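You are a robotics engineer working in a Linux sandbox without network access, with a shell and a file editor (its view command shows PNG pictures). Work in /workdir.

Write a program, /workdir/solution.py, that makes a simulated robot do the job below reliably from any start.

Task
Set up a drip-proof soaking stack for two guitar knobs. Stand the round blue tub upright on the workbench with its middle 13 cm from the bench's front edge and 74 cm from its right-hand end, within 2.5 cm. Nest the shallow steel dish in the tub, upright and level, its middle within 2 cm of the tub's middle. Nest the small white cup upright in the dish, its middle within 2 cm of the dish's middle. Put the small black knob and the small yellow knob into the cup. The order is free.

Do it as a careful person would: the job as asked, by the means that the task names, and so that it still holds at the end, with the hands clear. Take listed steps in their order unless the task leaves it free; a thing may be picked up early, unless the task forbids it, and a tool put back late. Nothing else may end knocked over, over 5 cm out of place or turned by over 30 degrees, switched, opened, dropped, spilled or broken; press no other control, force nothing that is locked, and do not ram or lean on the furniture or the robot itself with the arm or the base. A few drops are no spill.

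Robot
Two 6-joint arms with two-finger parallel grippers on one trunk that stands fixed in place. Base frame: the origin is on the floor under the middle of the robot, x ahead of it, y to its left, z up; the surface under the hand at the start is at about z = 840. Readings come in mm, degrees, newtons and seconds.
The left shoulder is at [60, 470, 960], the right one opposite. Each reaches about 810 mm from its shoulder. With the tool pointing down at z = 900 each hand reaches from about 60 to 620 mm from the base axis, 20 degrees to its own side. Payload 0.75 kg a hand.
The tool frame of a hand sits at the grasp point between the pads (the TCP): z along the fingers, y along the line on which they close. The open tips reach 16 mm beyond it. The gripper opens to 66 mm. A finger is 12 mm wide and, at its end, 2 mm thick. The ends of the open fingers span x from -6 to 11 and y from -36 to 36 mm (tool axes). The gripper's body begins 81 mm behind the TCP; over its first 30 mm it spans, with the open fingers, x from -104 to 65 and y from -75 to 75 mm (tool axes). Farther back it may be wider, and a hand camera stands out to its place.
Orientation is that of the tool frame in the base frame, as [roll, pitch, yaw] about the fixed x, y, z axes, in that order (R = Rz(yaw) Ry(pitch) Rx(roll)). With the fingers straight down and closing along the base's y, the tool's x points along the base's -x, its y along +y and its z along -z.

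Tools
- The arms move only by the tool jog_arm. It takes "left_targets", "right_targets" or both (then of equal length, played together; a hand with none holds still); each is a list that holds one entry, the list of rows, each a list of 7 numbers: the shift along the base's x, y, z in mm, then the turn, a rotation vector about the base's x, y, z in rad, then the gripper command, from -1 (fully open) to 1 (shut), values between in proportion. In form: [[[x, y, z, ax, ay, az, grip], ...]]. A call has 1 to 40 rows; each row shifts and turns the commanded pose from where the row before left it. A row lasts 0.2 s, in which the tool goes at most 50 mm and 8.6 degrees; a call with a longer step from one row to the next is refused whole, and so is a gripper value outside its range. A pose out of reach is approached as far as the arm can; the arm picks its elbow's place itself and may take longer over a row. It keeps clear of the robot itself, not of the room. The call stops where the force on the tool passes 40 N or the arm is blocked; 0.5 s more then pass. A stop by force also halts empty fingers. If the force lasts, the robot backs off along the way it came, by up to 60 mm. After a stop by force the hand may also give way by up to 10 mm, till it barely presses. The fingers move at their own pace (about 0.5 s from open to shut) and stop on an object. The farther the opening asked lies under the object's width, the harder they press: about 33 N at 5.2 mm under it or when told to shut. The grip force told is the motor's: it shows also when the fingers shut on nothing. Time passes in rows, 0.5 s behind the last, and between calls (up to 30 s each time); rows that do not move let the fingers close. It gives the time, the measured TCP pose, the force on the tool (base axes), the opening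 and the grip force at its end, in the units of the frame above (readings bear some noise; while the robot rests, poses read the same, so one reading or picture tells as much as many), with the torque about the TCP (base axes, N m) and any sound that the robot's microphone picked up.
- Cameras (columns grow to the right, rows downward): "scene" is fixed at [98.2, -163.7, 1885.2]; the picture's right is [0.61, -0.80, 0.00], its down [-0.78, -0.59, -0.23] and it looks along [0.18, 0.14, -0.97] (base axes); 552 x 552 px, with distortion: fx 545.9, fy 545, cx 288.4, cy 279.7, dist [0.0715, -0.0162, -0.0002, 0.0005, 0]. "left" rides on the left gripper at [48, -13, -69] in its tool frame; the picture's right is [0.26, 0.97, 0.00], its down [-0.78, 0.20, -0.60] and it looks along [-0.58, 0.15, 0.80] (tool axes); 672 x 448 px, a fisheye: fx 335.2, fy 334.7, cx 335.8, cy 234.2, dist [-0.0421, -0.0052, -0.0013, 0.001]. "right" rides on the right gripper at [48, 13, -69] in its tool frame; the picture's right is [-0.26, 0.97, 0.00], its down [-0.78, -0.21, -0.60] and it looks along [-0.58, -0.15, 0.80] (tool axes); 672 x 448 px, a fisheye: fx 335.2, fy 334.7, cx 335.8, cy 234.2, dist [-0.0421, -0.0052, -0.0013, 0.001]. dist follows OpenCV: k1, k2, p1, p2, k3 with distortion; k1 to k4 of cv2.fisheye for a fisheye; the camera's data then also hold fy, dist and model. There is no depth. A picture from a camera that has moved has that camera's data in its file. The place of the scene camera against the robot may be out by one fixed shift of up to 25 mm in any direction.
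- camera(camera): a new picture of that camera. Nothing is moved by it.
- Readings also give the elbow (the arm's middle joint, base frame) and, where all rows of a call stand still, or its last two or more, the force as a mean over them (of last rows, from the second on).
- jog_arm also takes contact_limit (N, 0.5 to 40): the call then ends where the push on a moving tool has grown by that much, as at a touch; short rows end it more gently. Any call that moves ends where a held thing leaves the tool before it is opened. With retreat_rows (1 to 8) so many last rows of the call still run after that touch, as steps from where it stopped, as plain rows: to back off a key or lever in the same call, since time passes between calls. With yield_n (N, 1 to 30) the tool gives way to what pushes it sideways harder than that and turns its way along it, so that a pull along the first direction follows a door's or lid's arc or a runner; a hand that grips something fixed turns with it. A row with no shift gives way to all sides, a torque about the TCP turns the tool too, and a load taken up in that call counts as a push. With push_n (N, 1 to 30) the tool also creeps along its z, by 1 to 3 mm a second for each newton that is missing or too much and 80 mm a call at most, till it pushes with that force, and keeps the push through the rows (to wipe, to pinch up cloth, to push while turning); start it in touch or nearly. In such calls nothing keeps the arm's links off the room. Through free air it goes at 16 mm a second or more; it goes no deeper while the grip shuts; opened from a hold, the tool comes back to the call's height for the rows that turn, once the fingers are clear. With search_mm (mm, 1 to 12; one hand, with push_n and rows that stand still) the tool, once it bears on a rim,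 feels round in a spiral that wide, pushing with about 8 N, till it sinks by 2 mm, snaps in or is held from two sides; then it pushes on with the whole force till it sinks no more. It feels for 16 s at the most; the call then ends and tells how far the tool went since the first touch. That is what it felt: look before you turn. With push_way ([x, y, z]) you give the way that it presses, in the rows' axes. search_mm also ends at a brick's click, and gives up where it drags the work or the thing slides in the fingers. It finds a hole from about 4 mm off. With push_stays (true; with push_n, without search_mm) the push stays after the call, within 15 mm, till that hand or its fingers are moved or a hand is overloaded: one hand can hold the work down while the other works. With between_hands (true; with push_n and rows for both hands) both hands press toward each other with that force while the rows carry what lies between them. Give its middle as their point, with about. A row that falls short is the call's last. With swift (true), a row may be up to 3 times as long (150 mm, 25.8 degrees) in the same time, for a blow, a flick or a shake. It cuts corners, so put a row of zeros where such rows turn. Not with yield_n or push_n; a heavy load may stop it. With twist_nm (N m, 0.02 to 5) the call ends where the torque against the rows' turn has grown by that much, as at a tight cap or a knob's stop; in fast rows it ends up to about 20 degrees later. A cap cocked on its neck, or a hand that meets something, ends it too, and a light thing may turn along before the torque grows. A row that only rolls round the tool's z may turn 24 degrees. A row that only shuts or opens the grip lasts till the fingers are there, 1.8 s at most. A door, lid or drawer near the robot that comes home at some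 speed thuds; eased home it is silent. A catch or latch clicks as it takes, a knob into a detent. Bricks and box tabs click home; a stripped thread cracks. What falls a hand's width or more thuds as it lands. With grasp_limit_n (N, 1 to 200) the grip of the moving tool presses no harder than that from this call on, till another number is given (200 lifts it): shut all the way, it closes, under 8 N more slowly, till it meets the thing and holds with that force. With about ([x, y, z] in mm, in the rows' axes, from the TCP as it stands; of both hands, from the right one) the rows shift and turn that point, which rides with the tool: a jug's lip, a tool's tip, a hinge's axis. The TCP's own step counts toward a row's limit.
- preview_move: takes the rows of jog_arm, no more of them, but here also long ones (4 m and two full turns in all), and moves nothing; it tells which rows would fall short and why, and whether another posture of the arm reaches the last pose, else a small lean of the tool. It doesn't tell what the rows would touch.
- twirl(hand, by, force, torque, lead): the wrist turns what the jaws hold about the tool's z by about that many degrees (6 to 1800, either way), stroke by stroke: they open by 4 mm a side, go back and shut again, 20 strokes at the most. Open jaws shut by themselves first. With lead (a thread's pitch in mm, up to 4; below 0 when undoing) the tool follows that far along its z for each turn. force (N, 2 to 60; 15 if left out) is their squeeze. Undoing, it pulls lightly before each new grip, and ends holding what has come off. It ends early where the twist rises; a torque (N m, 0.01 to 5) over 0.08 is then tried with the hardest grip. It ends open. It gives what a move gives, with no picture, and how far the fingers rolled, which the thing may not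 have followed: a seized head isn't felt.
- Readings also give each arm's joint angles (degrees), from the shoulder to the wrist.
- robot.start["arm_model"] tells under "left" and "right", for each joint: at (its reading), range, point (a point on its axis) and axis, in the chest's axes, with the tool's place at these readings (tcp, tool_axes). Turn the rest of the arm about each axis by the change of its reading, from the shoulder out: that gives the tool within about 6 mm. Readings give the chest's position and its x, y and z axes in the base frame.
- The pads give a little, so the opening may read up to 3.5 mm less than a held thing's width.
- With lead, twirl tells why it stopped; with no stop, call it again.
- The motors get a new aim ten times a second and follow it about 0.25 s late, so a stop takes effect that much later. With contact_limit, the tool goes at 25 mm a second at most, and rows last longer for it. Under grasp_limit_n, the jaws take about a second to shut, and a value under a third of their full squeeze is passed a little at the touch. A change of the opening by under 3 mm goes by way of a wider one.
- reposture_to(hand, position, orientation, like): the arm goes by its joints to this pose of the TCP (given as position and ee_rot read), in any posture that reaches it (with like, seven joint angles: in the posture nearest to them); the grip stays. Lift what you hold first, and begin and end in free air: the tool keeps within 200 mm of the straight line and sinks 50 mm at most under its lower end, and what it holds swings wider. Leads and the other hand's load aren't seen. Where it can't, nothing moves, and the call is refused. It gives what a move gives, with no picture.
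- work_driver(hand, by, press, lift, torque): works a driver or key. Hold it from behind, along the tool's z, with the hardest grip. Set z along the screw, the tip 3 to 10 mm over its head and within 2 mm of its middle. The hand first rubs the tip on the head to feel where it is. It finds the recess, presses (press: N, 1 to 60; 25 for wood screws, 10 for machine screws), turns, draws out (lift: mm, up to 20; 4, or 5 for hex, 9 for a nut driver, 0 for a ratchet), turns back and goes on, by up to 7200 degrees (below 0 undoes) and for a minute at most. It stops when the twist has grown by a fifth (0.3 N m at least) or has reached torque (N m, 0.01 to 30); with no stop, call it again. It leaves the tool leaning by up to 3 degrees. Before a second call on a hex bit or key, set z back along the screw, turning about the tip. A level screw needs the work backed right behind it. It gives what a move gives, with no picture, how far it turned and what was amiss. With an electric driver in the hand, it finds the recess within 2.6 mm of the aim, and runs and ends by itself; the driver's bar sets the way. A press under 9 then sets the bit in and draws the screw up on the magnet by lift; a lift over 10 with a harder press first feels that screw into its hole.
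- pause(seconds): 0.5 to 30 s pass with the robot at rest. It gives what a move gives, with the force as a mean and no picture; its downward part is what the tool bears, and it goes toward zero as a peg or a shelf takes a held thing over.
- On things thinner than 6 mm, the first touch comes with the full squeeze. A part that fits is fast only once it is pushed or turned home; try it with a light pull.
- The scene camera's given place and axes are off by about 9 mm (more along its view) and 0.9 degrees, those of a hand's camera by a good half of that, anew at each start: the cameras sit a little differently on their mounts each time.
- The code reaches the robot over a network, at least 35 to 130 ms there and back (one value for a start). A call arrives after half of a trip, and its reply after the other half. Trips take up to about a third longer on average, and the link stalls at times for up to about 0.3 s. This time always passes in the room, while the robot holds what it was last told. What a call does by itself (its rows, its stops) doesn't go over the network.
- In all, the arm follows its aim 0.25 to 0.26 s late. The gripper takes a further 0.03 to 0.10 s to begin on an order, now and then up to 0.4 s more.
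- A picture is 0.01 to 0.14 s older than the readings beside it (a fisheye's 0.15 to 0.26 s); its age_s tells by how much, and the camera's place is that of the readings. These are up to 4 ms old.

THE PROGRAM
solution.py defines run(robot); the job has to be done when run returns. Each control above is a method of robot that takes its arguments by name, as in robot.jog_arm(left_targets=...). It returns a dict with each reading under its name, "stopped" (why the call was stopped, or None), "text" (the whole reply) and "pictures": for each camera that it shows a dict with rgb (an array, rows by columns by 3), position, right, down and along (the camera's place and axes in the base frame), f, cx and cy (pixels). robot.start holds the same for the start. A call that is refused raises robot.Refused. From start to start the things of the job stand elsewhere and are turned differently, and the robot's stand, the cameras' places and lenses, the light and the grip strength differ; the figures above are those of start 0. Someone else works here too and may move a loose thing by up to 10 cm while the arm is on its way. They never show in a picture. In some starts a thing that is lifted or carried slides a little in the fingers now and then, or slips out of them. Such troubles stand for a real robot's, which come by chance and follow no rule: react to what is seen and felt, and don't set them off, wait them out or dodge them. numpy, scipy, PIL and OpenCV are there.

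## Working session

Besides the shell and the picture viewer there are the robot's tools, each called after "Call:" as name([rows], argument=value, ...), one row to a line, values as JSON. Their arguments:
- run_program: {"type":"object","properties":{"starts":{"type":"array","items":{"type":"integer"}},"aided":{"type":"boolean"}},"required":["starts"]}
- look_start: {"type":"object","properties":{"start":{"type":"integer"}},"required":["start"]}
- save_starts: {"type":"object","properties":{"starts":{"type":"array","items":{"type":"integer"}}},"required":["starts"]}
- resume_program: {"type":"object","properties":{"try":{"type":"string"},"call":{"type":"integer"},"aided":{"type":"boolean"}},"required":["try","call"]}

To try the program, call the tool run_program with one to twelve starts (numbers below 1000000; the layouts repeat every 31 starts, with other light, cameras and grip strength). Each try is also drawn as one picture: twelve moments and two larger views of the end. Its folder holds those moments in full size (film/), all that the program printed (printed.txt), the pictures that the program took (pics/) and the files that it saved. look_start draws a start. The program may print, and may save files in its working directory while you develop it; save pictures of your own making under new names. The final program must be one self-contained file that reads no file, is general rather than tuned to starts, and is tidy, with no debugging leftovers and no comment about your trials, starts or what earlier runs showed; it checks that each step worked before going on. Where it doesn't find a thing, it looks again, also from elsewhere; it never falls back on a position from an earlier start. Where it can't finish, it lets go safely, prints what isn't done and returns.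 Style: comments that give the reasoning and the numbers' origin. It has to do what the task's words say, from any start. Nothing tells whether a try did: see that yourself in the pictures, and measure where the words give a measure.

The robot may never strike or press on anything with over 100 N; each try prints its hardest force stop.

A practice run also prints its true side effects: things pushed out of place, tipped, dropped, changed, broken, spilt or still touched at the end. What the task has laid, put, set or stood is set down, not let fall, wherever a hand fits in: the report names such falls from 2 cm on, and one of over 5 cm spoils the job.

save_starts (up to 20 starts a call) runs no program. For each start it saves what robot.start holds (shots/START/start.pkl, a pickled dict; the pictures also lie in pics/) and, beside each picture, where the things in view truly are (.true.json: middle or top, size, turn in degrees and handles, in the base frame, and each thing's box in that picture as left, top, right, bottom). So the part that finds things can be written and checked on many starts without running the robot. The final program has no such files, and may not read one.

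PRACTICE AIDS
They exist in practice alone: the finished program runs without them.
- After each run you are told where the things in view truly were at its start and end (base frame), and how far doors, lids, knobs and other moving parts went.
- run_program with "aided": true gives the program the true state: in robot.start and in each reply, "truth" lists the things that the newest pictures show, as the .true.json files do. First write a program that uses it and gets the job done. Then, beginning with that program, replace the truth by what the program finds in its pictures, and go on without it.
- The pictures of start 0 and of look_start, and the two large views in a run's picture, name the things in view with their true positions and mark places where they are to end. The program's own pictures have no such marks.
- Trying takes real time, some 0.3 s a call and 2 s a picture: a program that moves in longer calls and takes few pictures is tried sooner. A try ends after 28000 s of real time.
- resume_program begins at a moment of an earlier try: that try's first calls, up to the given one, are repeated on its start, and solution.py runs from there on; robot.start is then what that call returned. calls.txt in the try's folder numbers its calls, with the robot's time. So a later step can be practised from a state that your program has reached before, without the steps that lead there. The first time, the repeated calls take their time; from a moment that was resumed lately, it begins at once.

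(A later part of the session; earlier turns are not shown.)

```bash
cd /workdir; ls; ls dev runs; cat dev/geom.py; cat dev/explib.py; cat dev/kin.py; cat dev/kin2.py
```

```text
dev
pics
runs
shots
solution.py
start0
dev:
anchor.py
exp2.py
exp3.py
explib.py
fing.py
fric.py
geom.py
gt.py
gt0.pkl
kin.py
kin2.py
m1.png
m2.png
master.pkl
mont.py
prof.py
prof2.py
r9.txt
reg.py
summ.py
summ2.py
t1.py
tile.py

runs:
003_start0
004_start0
004_start2
004_start9
005_start0
import numpy as np, cv2, pickle
from scipy.spatial.transform import Rotation as Ro
np.set_printoptions(precision=2,suppress=True,linewidth=200)
def expm(w): return cv2.Rodrigues(np.asarray(w,float))[0]
def logm(R): return Ro.from_matrix(R).as_rotvec()
class Cam:
    def __init__(s,pic):
        s.rgb=pic['rgb']; s.p=np.array(pic['position'],float)
        M=np.array([pic['right'],pic['down'],pic['along']],float).T
        U,_,V=np.linalg.svd(M); s.R=U@V
        s.f=np.array([pic['f'],pic.get('fy',pic['f'])]); s.c=np.array([pic['cx'],pic['cy']]); s.k=np.array(pic['dist']); s.fish=pic['model']=='fisheye'
    def pix(s,Q):
        if s.fish:
            r=np.hypot(Q[...,0],Q[...,1])+1e-12; t=np.arctan2(r,Q[...,2]); t2=t*t; k=s.k
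            d=t*(1+t2*(k[0]+t2*(k[1]+t2*(k[2]+t2*k[3]))))
            return Q[...,:2]*(d/r)[...,None]*s.f+s.c
        x=Q[...,0]/Q[...,2]; y=Q[...,1]/Q[...,2]; r2=np.minimum(x*x+y*y,1.2); k=s.k
        a=1+r2*(k[0]+r2*(k[1]+r2*k[4]))
        return np.stack([x*a+2*k[2]*x*y+k[3]*(r2+2*x*x),y*a+k[2]*(r2+2*y*y)+2*k[3]*x*y],-1)*s.f+s.c
    def project(s,P): return s.pix((np.asarray(P,float)-s.p)@s.R)
    def ray(s,uv):
        m=(np.asarray(uv,float)-s.c)/s.f; k=s.k
        if s.fish:
            d=np.linalg.norm(m,axis=-1)+1e-12; t=d.copy()
            for _ in range(12):
                t2=t*t; t=d/(1+t2*(k[0]+t2*(k[1]+t2*(k[2]+t2*k[3]))))
            return np.concatenate([m*(np.sin(t)/d)[...,None],np.cos(t)[...,None]],-1)
        x=m.copy()
        for _ in range(12):
            Q=np.concatenate([x,np.ones_like(x[...,:1])],-1)
            x=x+(m-(s.pix(Q)-s.c)/s.f)
        Q=np.concatenate([x,np.ones_like(x[...,:1])],-1)
        return Q/np.linalg.norm(Q,axis=-1,keepdims=True)
    def hit(s,uv,z):
        d=s.ray(uv)@s.R.T
        return s.p+d*((z-s.p[2])/d[...,2])[...,None]
    def top(s,z,x0,x1,y0,y1,res=1.,img=None):
        # rows: x downward from x1 ; cols: y leftwards from y1
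        X,Y=np.meshgrid(np.arange(x1,x0,-res),np.arange(y1,y0,-res),indexing='ij')
        uv=s.project(np.stack([X,Y,np.full_like(X,z)],-1)).astype(np.float32)
        return cv2.remap(s.rgb if img is None else img,uv[...,0],uv[...,1],cv2.INTER_LINEAR)
def load(run):
    log=pickle.load(open(run+'/log.pkl','rb')); out=[]; rd=None
    for i,(n,k,r) in enumerate(log):
        if 'right_position' in r: rd=r
        for name,p in r.get('pictures',{}).items():
            c=Cam(p); c.name=name; c.rd=rd; c.i=i; c.truth=r.get('truth'); out.append(c)
    return log,out
def toolpose(rd,h): return np.array(rd[h+'_position']),Ro.from_euler('xyz',rd[h+'_ee_rot'],degrees=True).as_matrix()
import numpy as np, pickle, time
from scipy.spatial.transform import Rotation as Ro
DOWN=np.diag([-1.,1,-1])
def rot(ax,deg): return Ro.from_euler(ax,deg,degrees=True).as_matrix()
class X:
    def __init__(s,robot):
        s.robot=robot; s.log=[('start',{},robot.start)]; s.r=robot.start
        s.cmd={h:s.pose(h) for h in('left','right')}; s.g={'left':-1,'right':-1}
    def call(s,name,**k):
        r=getattr(s.robot,name)(**k); s.log.append((name,k,r))
        if 'right_position' in r: s.r=r
        return r
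    def pose(s,h):
        r=s.r; return np.array(r[h+'_position']),Ro.from_euler('xyz',r[h+'_ee_rot'],degrees=True).as_matrix()
    def move(s,h,p,R,g=None,step=35,rest=2,quiet=False,**kw):
        if g is not None: s.g[h]=g
        g=s.g[h]
        p0,R0=s.cmd[h]; p=np.array(p,float)
        d=p-p0; w=Ro.from_matrix(R@R0.T).as_rotvec()
        n=int(max(1,np.ceil(np.linalg.norm(d)/step),np.ceil(np.linalg.norm(w)/0.12)))
        rows=[[float(v) for v in list(d/n)+list(w/n)+[g]]]*n+[[0,0,0,0,0,0,g]]*rest
        r=s.call('jog_arm',**{h+'_targets':[rows]},**kw)
        s.cmd[h]=(p,R)
        p1,R1=s.pose(h)
        if not quiet: print(len(s.log)-1,h,p,'err',(p1-p).round(1),np.degrees(Ro.from_matrix(R1@R.T).as_rotvec()).round(1),'F',r.get(h+'_mean force'),'gap',r[h+'_finger_gap'],r['stopped'] or '')
        return r
    def save(s): pickle.dump(s.log,open('log.pkl','wb'))
from geom import *
import sys
IDX=[0,1,3,4,5,6]
def fk(model,q,chest):
    R=np.eye(3); t=np.zeros(3); ax=[]; pt=[]
    for i in IDX:
        a=R@np.array(model['axis'][i]); a/=np.linalg.norm(a); p=R@np.array(model['point'][i])+t
        ax.append(a); pt.append(p+chest); E=expm(a*np.radians(q[i]-model['at'][i]))
        R=E@R; t=E@(t-p)+p
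    return np.array(ax),np.array(pt),R@np.array(model['tcp'])+t+chest,R@np.array(model['tool_axes']).T
def data(run,h):
    log,cs=load(run); gt={(i,n):(p,R) for i,n,p,R in pickle.load(open(run+'/gt.pkl','rb'))}; out=[]
    for c in cs:
        if c.name==h and (c.i,h) in gt:
            p,R=gt[c.i,h]; ax,pt,tcp,Rt=fk(log[0][2]['arm_model'][h],c.rd[h+'_joint angles'],np.array([0,0,960.]))
            tp,tR=toolpose(c.rd,h)
            out.append(dict(c=c,ax=ax,pt=pt,tcp=tp,R=tR,dp=p-c.p,w=logm(R@c.R.T),fk=tcp-tp,q=np.array(c.rd[h+'_joint angles'])[IDX]))
    return out
if __name__=='__main__':
  for run in sys.argv[1:]:
    for h in('right','left'):
        D=data(run,h)
        D=[d for d in D if np.linalg.norm(d['dp'])<10.5]
        A=np.vstack([np.c_[d['ax'].T,d['R']] for d in D]); b=np.degrees(np.concatenate([d['w'] for d in D]))
        lam=np.diag([.02]*6+[.2]*3)
        x=np.linalg.lstsq(np.vstack([A,lam]),np.r_[b,np.zeros(9)],rcond=None)[0]; e=(A@x-b).reshape(-1,3)
        print(run,h,len(D),'fk',np.abs([d['fk'] for d in D]).max(0)); print('  rot: dq',x[:6],'mount',x[6:],'rms',e.std(0),'max',np.abs(e).max(0))
        # position: joints (independent), camera mount, constant
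        for name,f in(('joint same+mount+const',0),('joint indep+mount',1),('joint indep+mount+const',2),('about tcp+mount+const',3)):
            rows=[];b=[]
            for d in D:
                Jc=np.radians(np.cross(d['ax'],d['c'].p-d['pt']).T); Jt=np.radians(np.cross(d['ax'],d['tcp']-d['pt']).T)
                lever=np.cross(np.radians(d['ax'].T@x[:6]),d['c'].p-d['tcp'])
                if f==0: rows.append(np.c_[d['R'],np.eye(3)]); b.append(d['dp']-Jc@x[:6])
                if f==1: rows.append(np.c_[d['R'],Jt]); b.append(d['dp']-lever)
                if f==2: rows.append(np.c_[d['R'],Jt,np.eye(3)]); b.append(d['dp']-lever)
                if f==3: rows.append(np.c_[d['R'],np.eye(3)]); b.append(d['dp']-lever)
            A=np.vstack(rows); b=np.concatenate(b); y=np.linalg.lstsq(np.vstack([A,np.eye(A.shape[1])*.1]),np.r_[b,np.zeros(A.shape[1])],rcond=None)[0]; e=(A@y-b).reshape(-1,3)
            print('  ',name,y,'rms',e.std(0))
from kin import *
def skew(v): return np.array([[0,-v[2],v[1]],[v[2],0,-v[0]],[-v[1],v[0],0]])
def cols(d,terms):
    c=d['c'].p; ax,pt=d['ax'],d['pt']; J=np.vstack([np.cross(ax,c-pt).T,ax.T]); C=[];P=[]
    C.append(J); P+=[0.03]*6
    C.append(np.vstack([d['R'],np.zeros((3,3))])); P+=[4]*3
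    C.append(np.vstack([np.zeros((3,3)),d['R']])); P+=[0.007]*3
    if 'shift' in terms: C.append(np.vstack([np.eye(3),np.zeros((3,3))])); P+=[6]*3
    if 'tilt' in terms: C.append(np.vstack([-skew(c-pt[0])[:,:2],np.eye(3)[:,:2]])); P+=[0.008]*2
    if 'link' in terms:
        for u in (pt[2]-pt[1],pt[4]-pt[2]): C.append(np.r_[u/np.linalg.norm(u),0,0,0][:,None]); P+=[2]
    if 'turnshift' in terms:
        t=ax[1]; r=np.cross(t,[0,0,1]); C.append(np.vstack([np.c_[t,r],np.zeros((3,2))])); P+=[4]*2
    if 'twist' in terms:
        for k in (1,2,4):
            u=pt[k+1]-pt[k] if k<4 else ax[5]; u=u/np.linalg.norm(u); v=np.cross(u,ax[k])
            for a in (u,v): C.append(np.r_[np.cross(a,c-pt[k]),a][:,None]); P+=[0.006]
    com=d['tcp']-110*d['R'][:,2]
    tau=np.array([np.cross(com-pt[i],[0,0,-1])@ax[i] for i in range(6)])
    if 'sag' in terms: C.append(J[:,1:5]*tau[1:5]/np.array([400,400,100,100])); P+=[0.01]*4
    if 'lash' in terms: C.append(J[:,3:5]*np.tanh(tau[3:5]/10)); P+=[0.005]*2
    return np.hstack(C),np.array(P)
W=np.array([1/.4]*3+[1/np.radians(.12)]*3)
for runs,h in ((['004_start0','005_start0'],'right'),(['004_start0','005_start0'],'left'),(['004_start2'],'right'),(['004_start2'],'left'),(['004_start9'],'right'),(['004_start9'],'left')):
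    D=[d for r in runs for d in data('../runs/'+r,h)]
    D=[d for d in D if np.linalg.norm(d['dp'])<10.5]
    print(runs,h,len(D))
    for terms in('shift','shift tilt','shift sag','shift sag lash','shift turnshift','shift tilt sag link','shift tilt sag link twist turnshift'):
        terms=terms.split()
        A=np.vstack([cols(d,terms)[0]*W[:,None] for d in D]); P=cols(D[0],terms)[1]; b=np.concatenate([np.r_[d['dp'],d['w']]*W for d in D]); w=np.ones(len(b))
        for _ in range(6):
            x=np.linalg.lstsq(np.vstack([A*P*w[:,None],np.eye(len(P))]),np.r_[b*w,np.zeros(len(P))],rcond=None)[0]; e=(A*P)@x-b; w=1/np.sqrt(1+(e/3)**2)
        e=e.reshape(-1,6)/W; e[:,3:]=np.degrees(e[:,3:]); x=x*P; x[P<0.1]=np.degrees(x[P<0.1])
        print('  %-38s'%' '.join(terms),'rms',e.std(0),x.round(1) if len(terms)==3 else '')
```

```bash
cd /workdir; cat dev/fric.py; cat dev/fing.py; cat dev/prof.py; cat dev/exp3.py; cat dev/tile.py; cat shots/0/pics/000_right.true.json | head -150
```

```text
from kin import *
CH=np.array([0,0,960.])
def full(q): o=np.zeros(7); o[IDX]=q; return o
def ik(model,p,R,q):
    q=np.array(q,float)
    for _ in range(30):
        ax,pt,t,Rt=fk(model,full(q),CH); J=np.vstack([np.cross(ax,t-pt).T,ax.T*200])
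        e=np.r_[p-t,200*logm(R@Rt.T)]; q+=np.degrees(np.linalg.solve(J.T@J+np.eye(6),J.T@e))
    return q
if __name__=='__main__':
  for run in sys.argv[1:]:
    log,cs=load(run); s=log[0][2]
    cmd={h:toolpose(s,h) for h in('left','right')}; prev={h:np.array(s[h+'_joint angles'])[IDX] for h in cmd}; bad=set()
    for n,k,r in log[1:]:
        if n!='jog_arm': continue
        h=list(k)[0].split('_')[0]; p,R=cmd[h]
        for row in k[h+'_targets'][0]: p=p+row[:3]; R=expm(row[3:6])@R
        cmd[h]=p,R
        if 'out of reach' in r['text']: bad.add(h)
        if h in bad: continue
        q0=np.array(r[h+'_joint angles'])[IDX]; M=s['arm_model'][h]
        qc=ik(M,p,R,q0); qm=ik(M,*toolpose(r,h),q0)
        ax,pt,t,Rt=fk(M,full(qm),CH); J=np.vstack([np.cross(ax,t-pt).T/1000,ax.T])
        tau=J.T@np.r_[r.get(h+'_mean force',r[h+'_force']),r[h+'_wrist_torque']]
        print(h[0],'moved',(qm-prev[h]).round(1),'lag',(qc-qm).round(2),'tau',tau.round(2)); prev[h]=qm
from geom import *
import glob
from scipy.optimize import least_squares
from scipy.ndimage import map_coordinates
def mount0(h):
    s=1 if h=='right' else -1
    al=np.array([-0.577,-0.153*s,0.802]); ri=np.array([-0.256*s,0.9666,0]); M=np.array([ri,np.cross(al,ri),al]).T; U,_,V=np.linalg.svd(M)
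    return np.array([47.9,12.7*s,-68.9]),U@V
def segs(m,g):
    xa,xb,to,ti,sa,so,sb,si=m; out=[]
    for s in(1,-1):
        for A,B in(((xa+2*sa,to+2*so,14),(xa+28*sa,to+28*so,-12)),((xa-1.5,ti,16),(xb+1.5,ti,16)),((xb-2*sb,ti+2*si,14),(xb-28*sb,ti+28*si,-12))):
            A=np.array(A,float);B=np.array(B,float); A[1]=s*(A[1]+g/2);B[1]=s*(B[1]+g/2); out.append((A,B,np.array([2,s*(g/2+5),2.])))
    return out
def spokes(c,p,R,m,g):
    P=[];N=[];I=[]
    for k,(A,B,C) in enumerate(segs(m,g)):
        t=np.linspace(0,1,6 if k%3==1 else 12)[:,None]; Q=A+t*(B-A)
        a=c.pix((Q-p)@R); d=c.pix((Q+0.01*(B-A)-p)@R)-a; n=np.c_[-d[:,1],d[:,0]]/np.linalg.norm(d,axis=1,keepdims=True)
        n*=np.sign(((a-c.pix((C-p)@R))*n).sum(1).mean()); P.append(a);N.append(n);I+=[k]*len(a)
    return np.vstack(P),np.vstack(N),np.array(I)
def res(rays,I,p,R,m,g):
    n=np.array([np.cross(A-p,B-p) for A,B,_ in segs(m,g)]); n/=np.linalg.norm(n,axis=1,keepdims=True)
    return ((rays@R.T)*n[I]).sum(1)*335
def measure(c,img,p,R,m,g,first):
    L=cv2.GaussianBlur(img,(0,0),0.8)
    if first:
        Lb=np.log(cv2.GaussianBlur(img,(0,0),1.5)+15); best=-9
        P,N,I=spokes(c,p,R,m,g); Jc=[spokes(c,p+e,R,m,g)[0]-P for e in np.eye(3)]
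        D=np.stack(np.meshgrid(*[np.arange(-12,12.1,1)]*3),-1).reshape(-1,3); Q=P+np.einsum('nk,kpd->npd',D,np.array(Jc))
        f=lambda U: map_coordinates(Lb,[U[...,1],U[...,0]],order=1)
        p=p+D[np.minimum(f(Q+3*N)-f(Q-3*N),0.8).mean(1).argmax()]
    for W in(8,4,3):
        P,N,I=spokes(c,p,R,m,g); t=np.arange(-W,W+.01,.25); U=P[:,None]+t[None,:,None]*N[:,None]
        v=map_coordinates(L,[U[...,1],U[...,0]],order=3,prefilter=False); G=np.gradient(v,axis=1)*4; j=G.argmax(1); ok=(G.max(1)>15)&(j>0)&(j<len(t)-1)
        rays=c.ray(U[np.arange(len(j)),j][ok]); I=I[ok]
        r=least_squares(lambda x: np.r_[res(rays,I,p+x,R,m,g),x/20],np.zeros(3),loss='cauchy',f_scale=1.5); p=p+r.x
    return p,rays,I
m=np.array([7,-3.5,1.4,0,0.24,0.52,0.49,0.08]); groups=[]
for i in range(40):
    s=pickle.load(open(f'../shots/{i}/start.pkl','rb'))
    for h in('left','right'):
        c=Cam(s['pictures'][h]); groups.append((h,[(c,c.rgb[...,0].astype(np.float32),66.)]))
for run in('004_start0','004_start2','004_start9'):
    log,cs=load('../runs/'+run)
    for h in('left','right'):
        o=[]
        for g in(66,23):
            k=[c for c in cs if c.name==h and abs(c.rd[h+'_finger_gap']-g)<1]
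            o.append((k[0],np.median([c.rgb[...,0] for c in k],0).astype(np.float32),np.mean([c.rd[h+'_finger_gap'] for c in k])))
        groups.append((h,o))
for rnd in range(2):
    obs=[];X=[]
    for n,(h,o) in enumerate(groups):
        p0,R=mount0(h); p=None
        for c,img,g in o:
            q,rays,I=measure(c,img,p0 if p is None else p,R,m,g,p is None)
            if p is None: p=q
            if g<30:
                keep=(I//3==(1 if h=='right' else 0))|(I%3==0); rays=rays[keep]; I=I[keep]
            obs.append((n,h,rays,I,g))
        X.append(np.r_[p-p0,0,0,0])
    def F(x):
        m=x[:8]; X=x[8:].reshape(-1,6); out=[]
        for n,h,rays,I,g in obs:
            p0,R=mount0(h); e=res(rays,I,p0+X[n,:3],expm(X[n,3:]/100)@R,m,g); out.append(e/np.sqrt(1+e*e)/0.6)
        return np.r_[np.concatenate(out),(X/[3,3,3,.6,.6,.6]).ravel(),(m-[7,-3.5,1.4,0,0.24,0.52,0.49,0.08])/[2,2,1,1,.1,.1,.1,.1]]
    import scipy.sparse as sp
    x0=np.r_[m,np.ravel(X)]; S=sp.lil_matrix((len(F(x0)),len(x0))); S[:,:8]=1; k=0
    for n,h,rays,I,g in obs: S[k:k+len(I),8+6*n:14+6*n]=1; k+=len(I)
    for j in range(6*len(groups)): S[k+j,8+j]=1
    r=least_squares(F,x0,jac_sparsity=S,max_nfev=25,x_scale='jac'); m=r.x[:8]; X=r.x[8:].reshape(-1,6)
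    print(m.round(3).tolist(),'rms',r.fun[:k].std()*.6,'mean',X.mean(0),'sd',X.std(0),'max',np.abs(X).max(0)); print(X[-6:])
from geom import *
def loadgt(run):
    log,cs=load(run); gt={(i,n):(p,R) for i,n,p,R in pickle.load(open(run+'/gt.pkl','rb'))}; d={}
    for c in cs:
        if (c.i,c.name) in gt:
            c.p0,c.R0=c.p,c.R; c.p,c.R=gt[c.i,c.name]; d[c.i,c.name[0]]=c
    return d
def plane(c,O,u,v,U,V,res,step=10,gain=1.3):
    a,b=np.meshgrid(np.arange(U[0],U[1],res),np.arange(V[1],V[0],-res))
    uv=c.project(np.array(O)+a[...,None]*u+b[...,None]*v).astype(np.float32)
    im=cv2.remap(c.rgb,uv[...,0],uv[...,1],cv2.INTER_CUBIC)[:,:,::-1]; im=(255*np.clip(im/255.,0,1)**(1/gain)).astype(np.uint8).copy()
    for x in np.arange(np.ceil(U[0]/step)*step,U[1],step):
        cv2.putText(im,'%d'%x,(int((x-U[0])/res)-8,12),0,0.35,(0,255,255),1)
        for y in np.arange(np.ceil(V[0]/step)*step,V[1],step):
            cv2.circle(im,(int(round((x-U[0])/res)),int(round((V[1]-y)/res))),1,(0,255,0),-1)
    for y in np.arange(np.ceil(V[0]/step)*step,V[1],step): cv2.putText(im,'%d'%y,(0,int((V[1]-y)/res)+4),0,0.35,(0,255,255),1)
    return im
def save(f,ims,n):
    while len(ims)%n: ims.append(np.zeros_like(ims[0]))
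    H=max(i.shape[0] for i in ims);W=max(i.shape[1] for i in ims)
    ims=[np.pad(i,((0,H-i.shape[0]),(0,W-i.shape[1]),(0,0))) for i in ims]
    cv2.imwrite(f,np.vstack([np.hstack(ims[k:k+n]) for k in range(0,len(ims),n)]))
if __name__=='__main__':
    d=loadgt('../runs/005_start0'); ims=[]
    for i in (50,52):
        c=d[i,'l']; p,R=toolpose(c.rd,'right'); R=expm(np.radians([-2.4,-1.5,2.2]))@R; p=p+[0,1,-3]
        print(c.rd['right_finger_gap'])
        if i==50: ims.append(plane(c,p,R[:,1],-R[:,2],(-60,60),(-25,95),0.2))
        else: ims.append(plane(c,p+R[:,1]*10,R[:,0],-R[:,2],(-60,60),(-25,95),0.2))
    save('m1.png',ims,2)
    ims=[]
    X,Y,Zv=np.eye(3)
    ims.append(plane(d[22,'r'],[296,-217,895],X,Y,(-35,35),(-35,35),0.14,5))
    ims.append(plane(d[22,'r'],[296,-217,847],X,Y,(-35,35),(-35,35),0.14,5))
    ims.append(plane(d[16,'r'],[296,-217,840],X,Zv,(-35,35),(-8,62),0.14,5))
    ims.append(plane(d[24,'r'],[400,-209,863],X,Y,(-60,60),(-60,60),0.24,10))
    ims.append(plane(d[24,'r'],[400,-209,844],X,Y,(-60,60),(-60,60),0.24,10))
    ims.append(plane(d[6,'r'],[395,-342,840],Y,Zv,(-20,20),(-15,25),0.08,5))
    save('m2.png',ims,3)
def run(robot):
    x=X(robot)
    def shot(h,p,yaw,lean,g=-1,roll=0,cam=None):
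        x.move(h,p,rot('z',yaw)@rot('y',-lean)@rot('x',roll)@DOWN,g=g,rest=3,quiet=True)
        x.call('camera',camera=cam or h)
    shot('right',[345,-342,950],0,0)
    shot('right',[375,-342,880],0,0)
    shot('right',[350,-342,875],0,25)
    shot('right',[320,-342,875],0,35)
    shot('right',[310,-423,875],0,25)
    shot('right',[340,-423,880],0,0)
    shot('right',[300,-340,930],90,20)
    shot('right',[296,-310,900],90,30)
    shot('right',[296,-280,930],90,0)
    shot('right',[296,-230,950],90,0)
    shot('right',[296,-180,950],90,0)
    shot('right',[400,-180,930],90,0)
    shot('right',[400,-260,930],90,0)
    shot('right',[400,-310,890],90,25)
    shot('right',[400,-310,950],90,0)
    shot('left',[367,300,1000],-90,0)
    shot('left',[367,200,1000],-90,0)
    shot('left',[367,140,1020],-90,0)
    shot('left',[367,300,1000],-90,0)
    shot('left',[367,400,960],-90,20)
    shot('left',[367,400,900],-90,20)
    shot('left',[367,400,1020],-90,20)
    shot('left',[300,60,990],-90,35)
    for yaw,g in((90,-1),(90,0.4),(0,0.4),(180,0.4)):
        shot('right',[300,-90,980],yaw,0,g,cam='left')
    x.save()
import sys,numpy as np,cv2,os
out=sys.argv[1]; n=int(sys.argv[2]); sc=float(sys.argv[3])
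ims=[]
for f in sys.argv[4:]:
    im=cv2.imread(f); im=cv2.resize(im,None,fx=sc,fy=sc,interpolation=cv2.INTER_AREA if sc<1 else cv2.INTER_CUBIC)
    cv2.putText(im,os.path.basename(f)[:-4],(5,18),0,0.6,(0,255,0),2); ims.append(im)
while len(ims)%n: ims.append(np.zeros_like(ims[0]))
H=max(i.shape[0] for i in ims);W=max(i.shape[1] for i in ims)
ims=[np.pad(i,((0,H-i.shape[0]),(0,W-i.shape[1]),(0,0))) for i in ims]
cv2.imwrite(out,np.vstack([np.hstack(ims[k:k+n]) for k in range(0,len(ims),n)]))
{"time_s": 0.0, "things": [{"name": "plastic tub", "centre": [367.0, 184.0, 875.0], "size": [200.0, 195.0, 71.0], "yaw": 10.0, "tilt": 0, "foot_top_z": [840.0, 911.0], "box": [629, 21, 680, 125]}, {"name": "workbench front edge", "top": [375.0, -20.0, 840.0], "size": [1400.0, 240.0], "yaw": -90.0}, {"name": "steel parts dish", "centre": [400.0, -209.0, 852.0], "size": [104.0, 101.0, 23.0], "yaw": 90.0, "tilt": 0, "foot_top_z": [840.0, 863.0], "box": [433, 21, 540, 131]}, {"name": "floor tub", "top": [367.0, 184.0, 844.0], "size": [125.0, 125.0], "yaw": 10.0}, {"name": "dosing cup", "centre": [296.0, -217.0, 868.0], "size": [50.0, 49.0, 55.0], "yaw": -165.0, "tilt": 0, "foot_top_z": [840.0, 895.0], "box": [432, -49, 513, 16]}, {"name": "parts dish", "top": [400.0, -209.0, 844.0], "size": [60.0, 60.0], "yaw": 90.0}, {"name": "spare knob", "centre": [395.0, -342.0, 846.0], "size": [22.0, 22.0, 13.0], "yaw": 71.0, "tilt": 0, "foot_top_z": [840.0, 853.0], "box": [352, 72, 378, 97]}, {"name": "spare knob", "centre": [360.0, -423.0, 846.0], "size": [22.0, 22.0, 13.0], "yaw": -113.0, "tilt": 0, "foot_top_z": [840.0, 853.0], "box": [271, 59, 296, 84]}, {"name": "masking tape scrap", "centre": [570.0, 455.0, 841.0], "corners": [[596.0, 428.0, 840.0], [566.0, 492.0, 840.0], [544.0, 482.0, 840.0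], [574.0, 418.0, 840.0]], "top_z": 841.0}, {"name": "spare fretboard", "centre": [570.0, -260.0, 843.0], "size": [460.0, 56.0, 7.0], "yaw": -88.0, "tilt": 0, "foot_top_z": [840.0, 847.0], "box": [278, 149, 596, 255]}, {"name": "cross screwdriver", "centre": [570.0, 300.0, 852.0], "size": [163.0, 27.0, 25.0], "yaw": -86.0, "tilt": 0, "foot_top_z": [840.0, 865.0], "handles": [[567.0, 345.0, 852.0]], "box": [675, 168, 689, 182]}, {"name": "masking tape scrap", "centre": [645.0, 445.0, 841.0], "corners": [[677.0, 464.0, 840.0], [658.0, 479.0, 840.0], [613.0, 426.0, 840.0], [632.0, 410.0, 840.0]], "top_z": 842.0}, {"name": "fret file", "centre": [638.0, -430.0, 845.0], "size": [160.0, 16.0, 11.0], "yaw": -86.0, "tilt": 0, "foot_top_z": [840.0, 851.0], "box": [285, 249, 392, 277]}, {"name": "ground wire", "centre": [697.0, 314.0, 886.0], "moves": "turns", "axis": [-1.0, 0.0, 0.0], "pivot": [695.0, 350.0, 881.0], "now": 3.9, "shut_open": [0.0, 12.0]}, {"name": "pliers", "centre": [572.0, -600.0, 848.0], "size": [173.0, 40.0, 16.0], "yaw": -100.0, "tilt": 1, "foot_top_z": [838.0, 857.0], "handles": [[587.0, -561.0, 847.0]], "box": [228, 236, 269, 247]}, {"name": "wiring jig", "centre": [690.0, 315.0, 860.0], "size": [140.0, 80.0, 40.0], "yaw": -90.0, "tilt": 0, "foot_top_z": [840.0, 880.0]}]}
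```

View /workdir/start0/pics/000_scene.png

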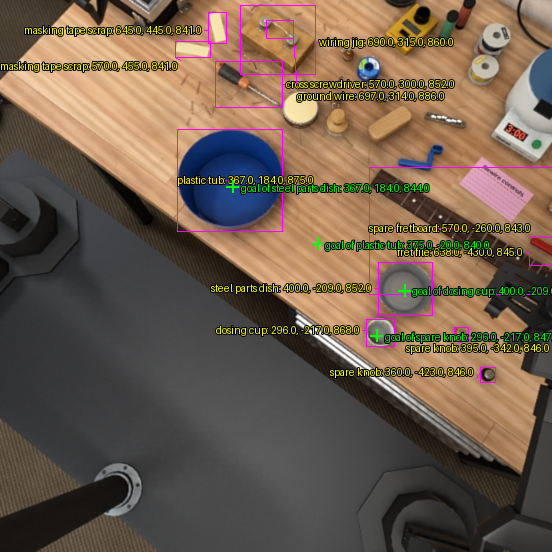

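```bash
cd /workdir; ls runs/005_start0/pics runs/004_start9/pics | head -90; python3 dev/tile.py dev/m1.png 3 0.75 $(ls runs/005_start0/pics/*right.png | sed -n '2p;3p;4p;8p;9p;11p;12p;13p;15p')
```

```text
runs/004_start9/pics:
000_left.json
000_left.png
000_right.json
000_right.png
000_scene.json
000_scene.png
003_scene.json
003_scene.png
005_right.json
005_right.png
007_right.json
007_right.png
010_right.json
010_right.png
012_right.json
012_right.png
014_right.json
014_right.png
017_right.json
017_right.png
019_right.json
019_right.png
021_right.json
021_right.png
024_right.json
024_right.png
026_right.json
026_right.png
029_right.json
029_right.png
031_right.json
031_right.png
033_right.json
033_right.png
036_right.json
036_right.png
038_right.json
038_right.png
040_right.json
040_right.png
043_right.json
043_right.png
045_right.json
045_right.png
047_right.json
047_right.png
050_right.json
050_right.png
052_right.json
052_right.png
054_right.json
054_right.png
057_right.json
057_right.png
059_right.json
059_right.png
062_right.json
062_right.png
064_right.json
064_right.png
066_right.json
066_right.png
069_right.json
069_right.png
071_left.json
071_left.png
073_left.json
073_left.png
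076_left.json
076_left.png
078_left.json
078_left.png
080_left.json
080_left.png
083_left.json
083_left.png
085_left.json
085_left.png
087_left.json
087_left.png
090_left.json
090_left.png
092_left.json
092_left.png
095_left.json
095_left.png

runs/005_start0/pics:
000_left.json
```

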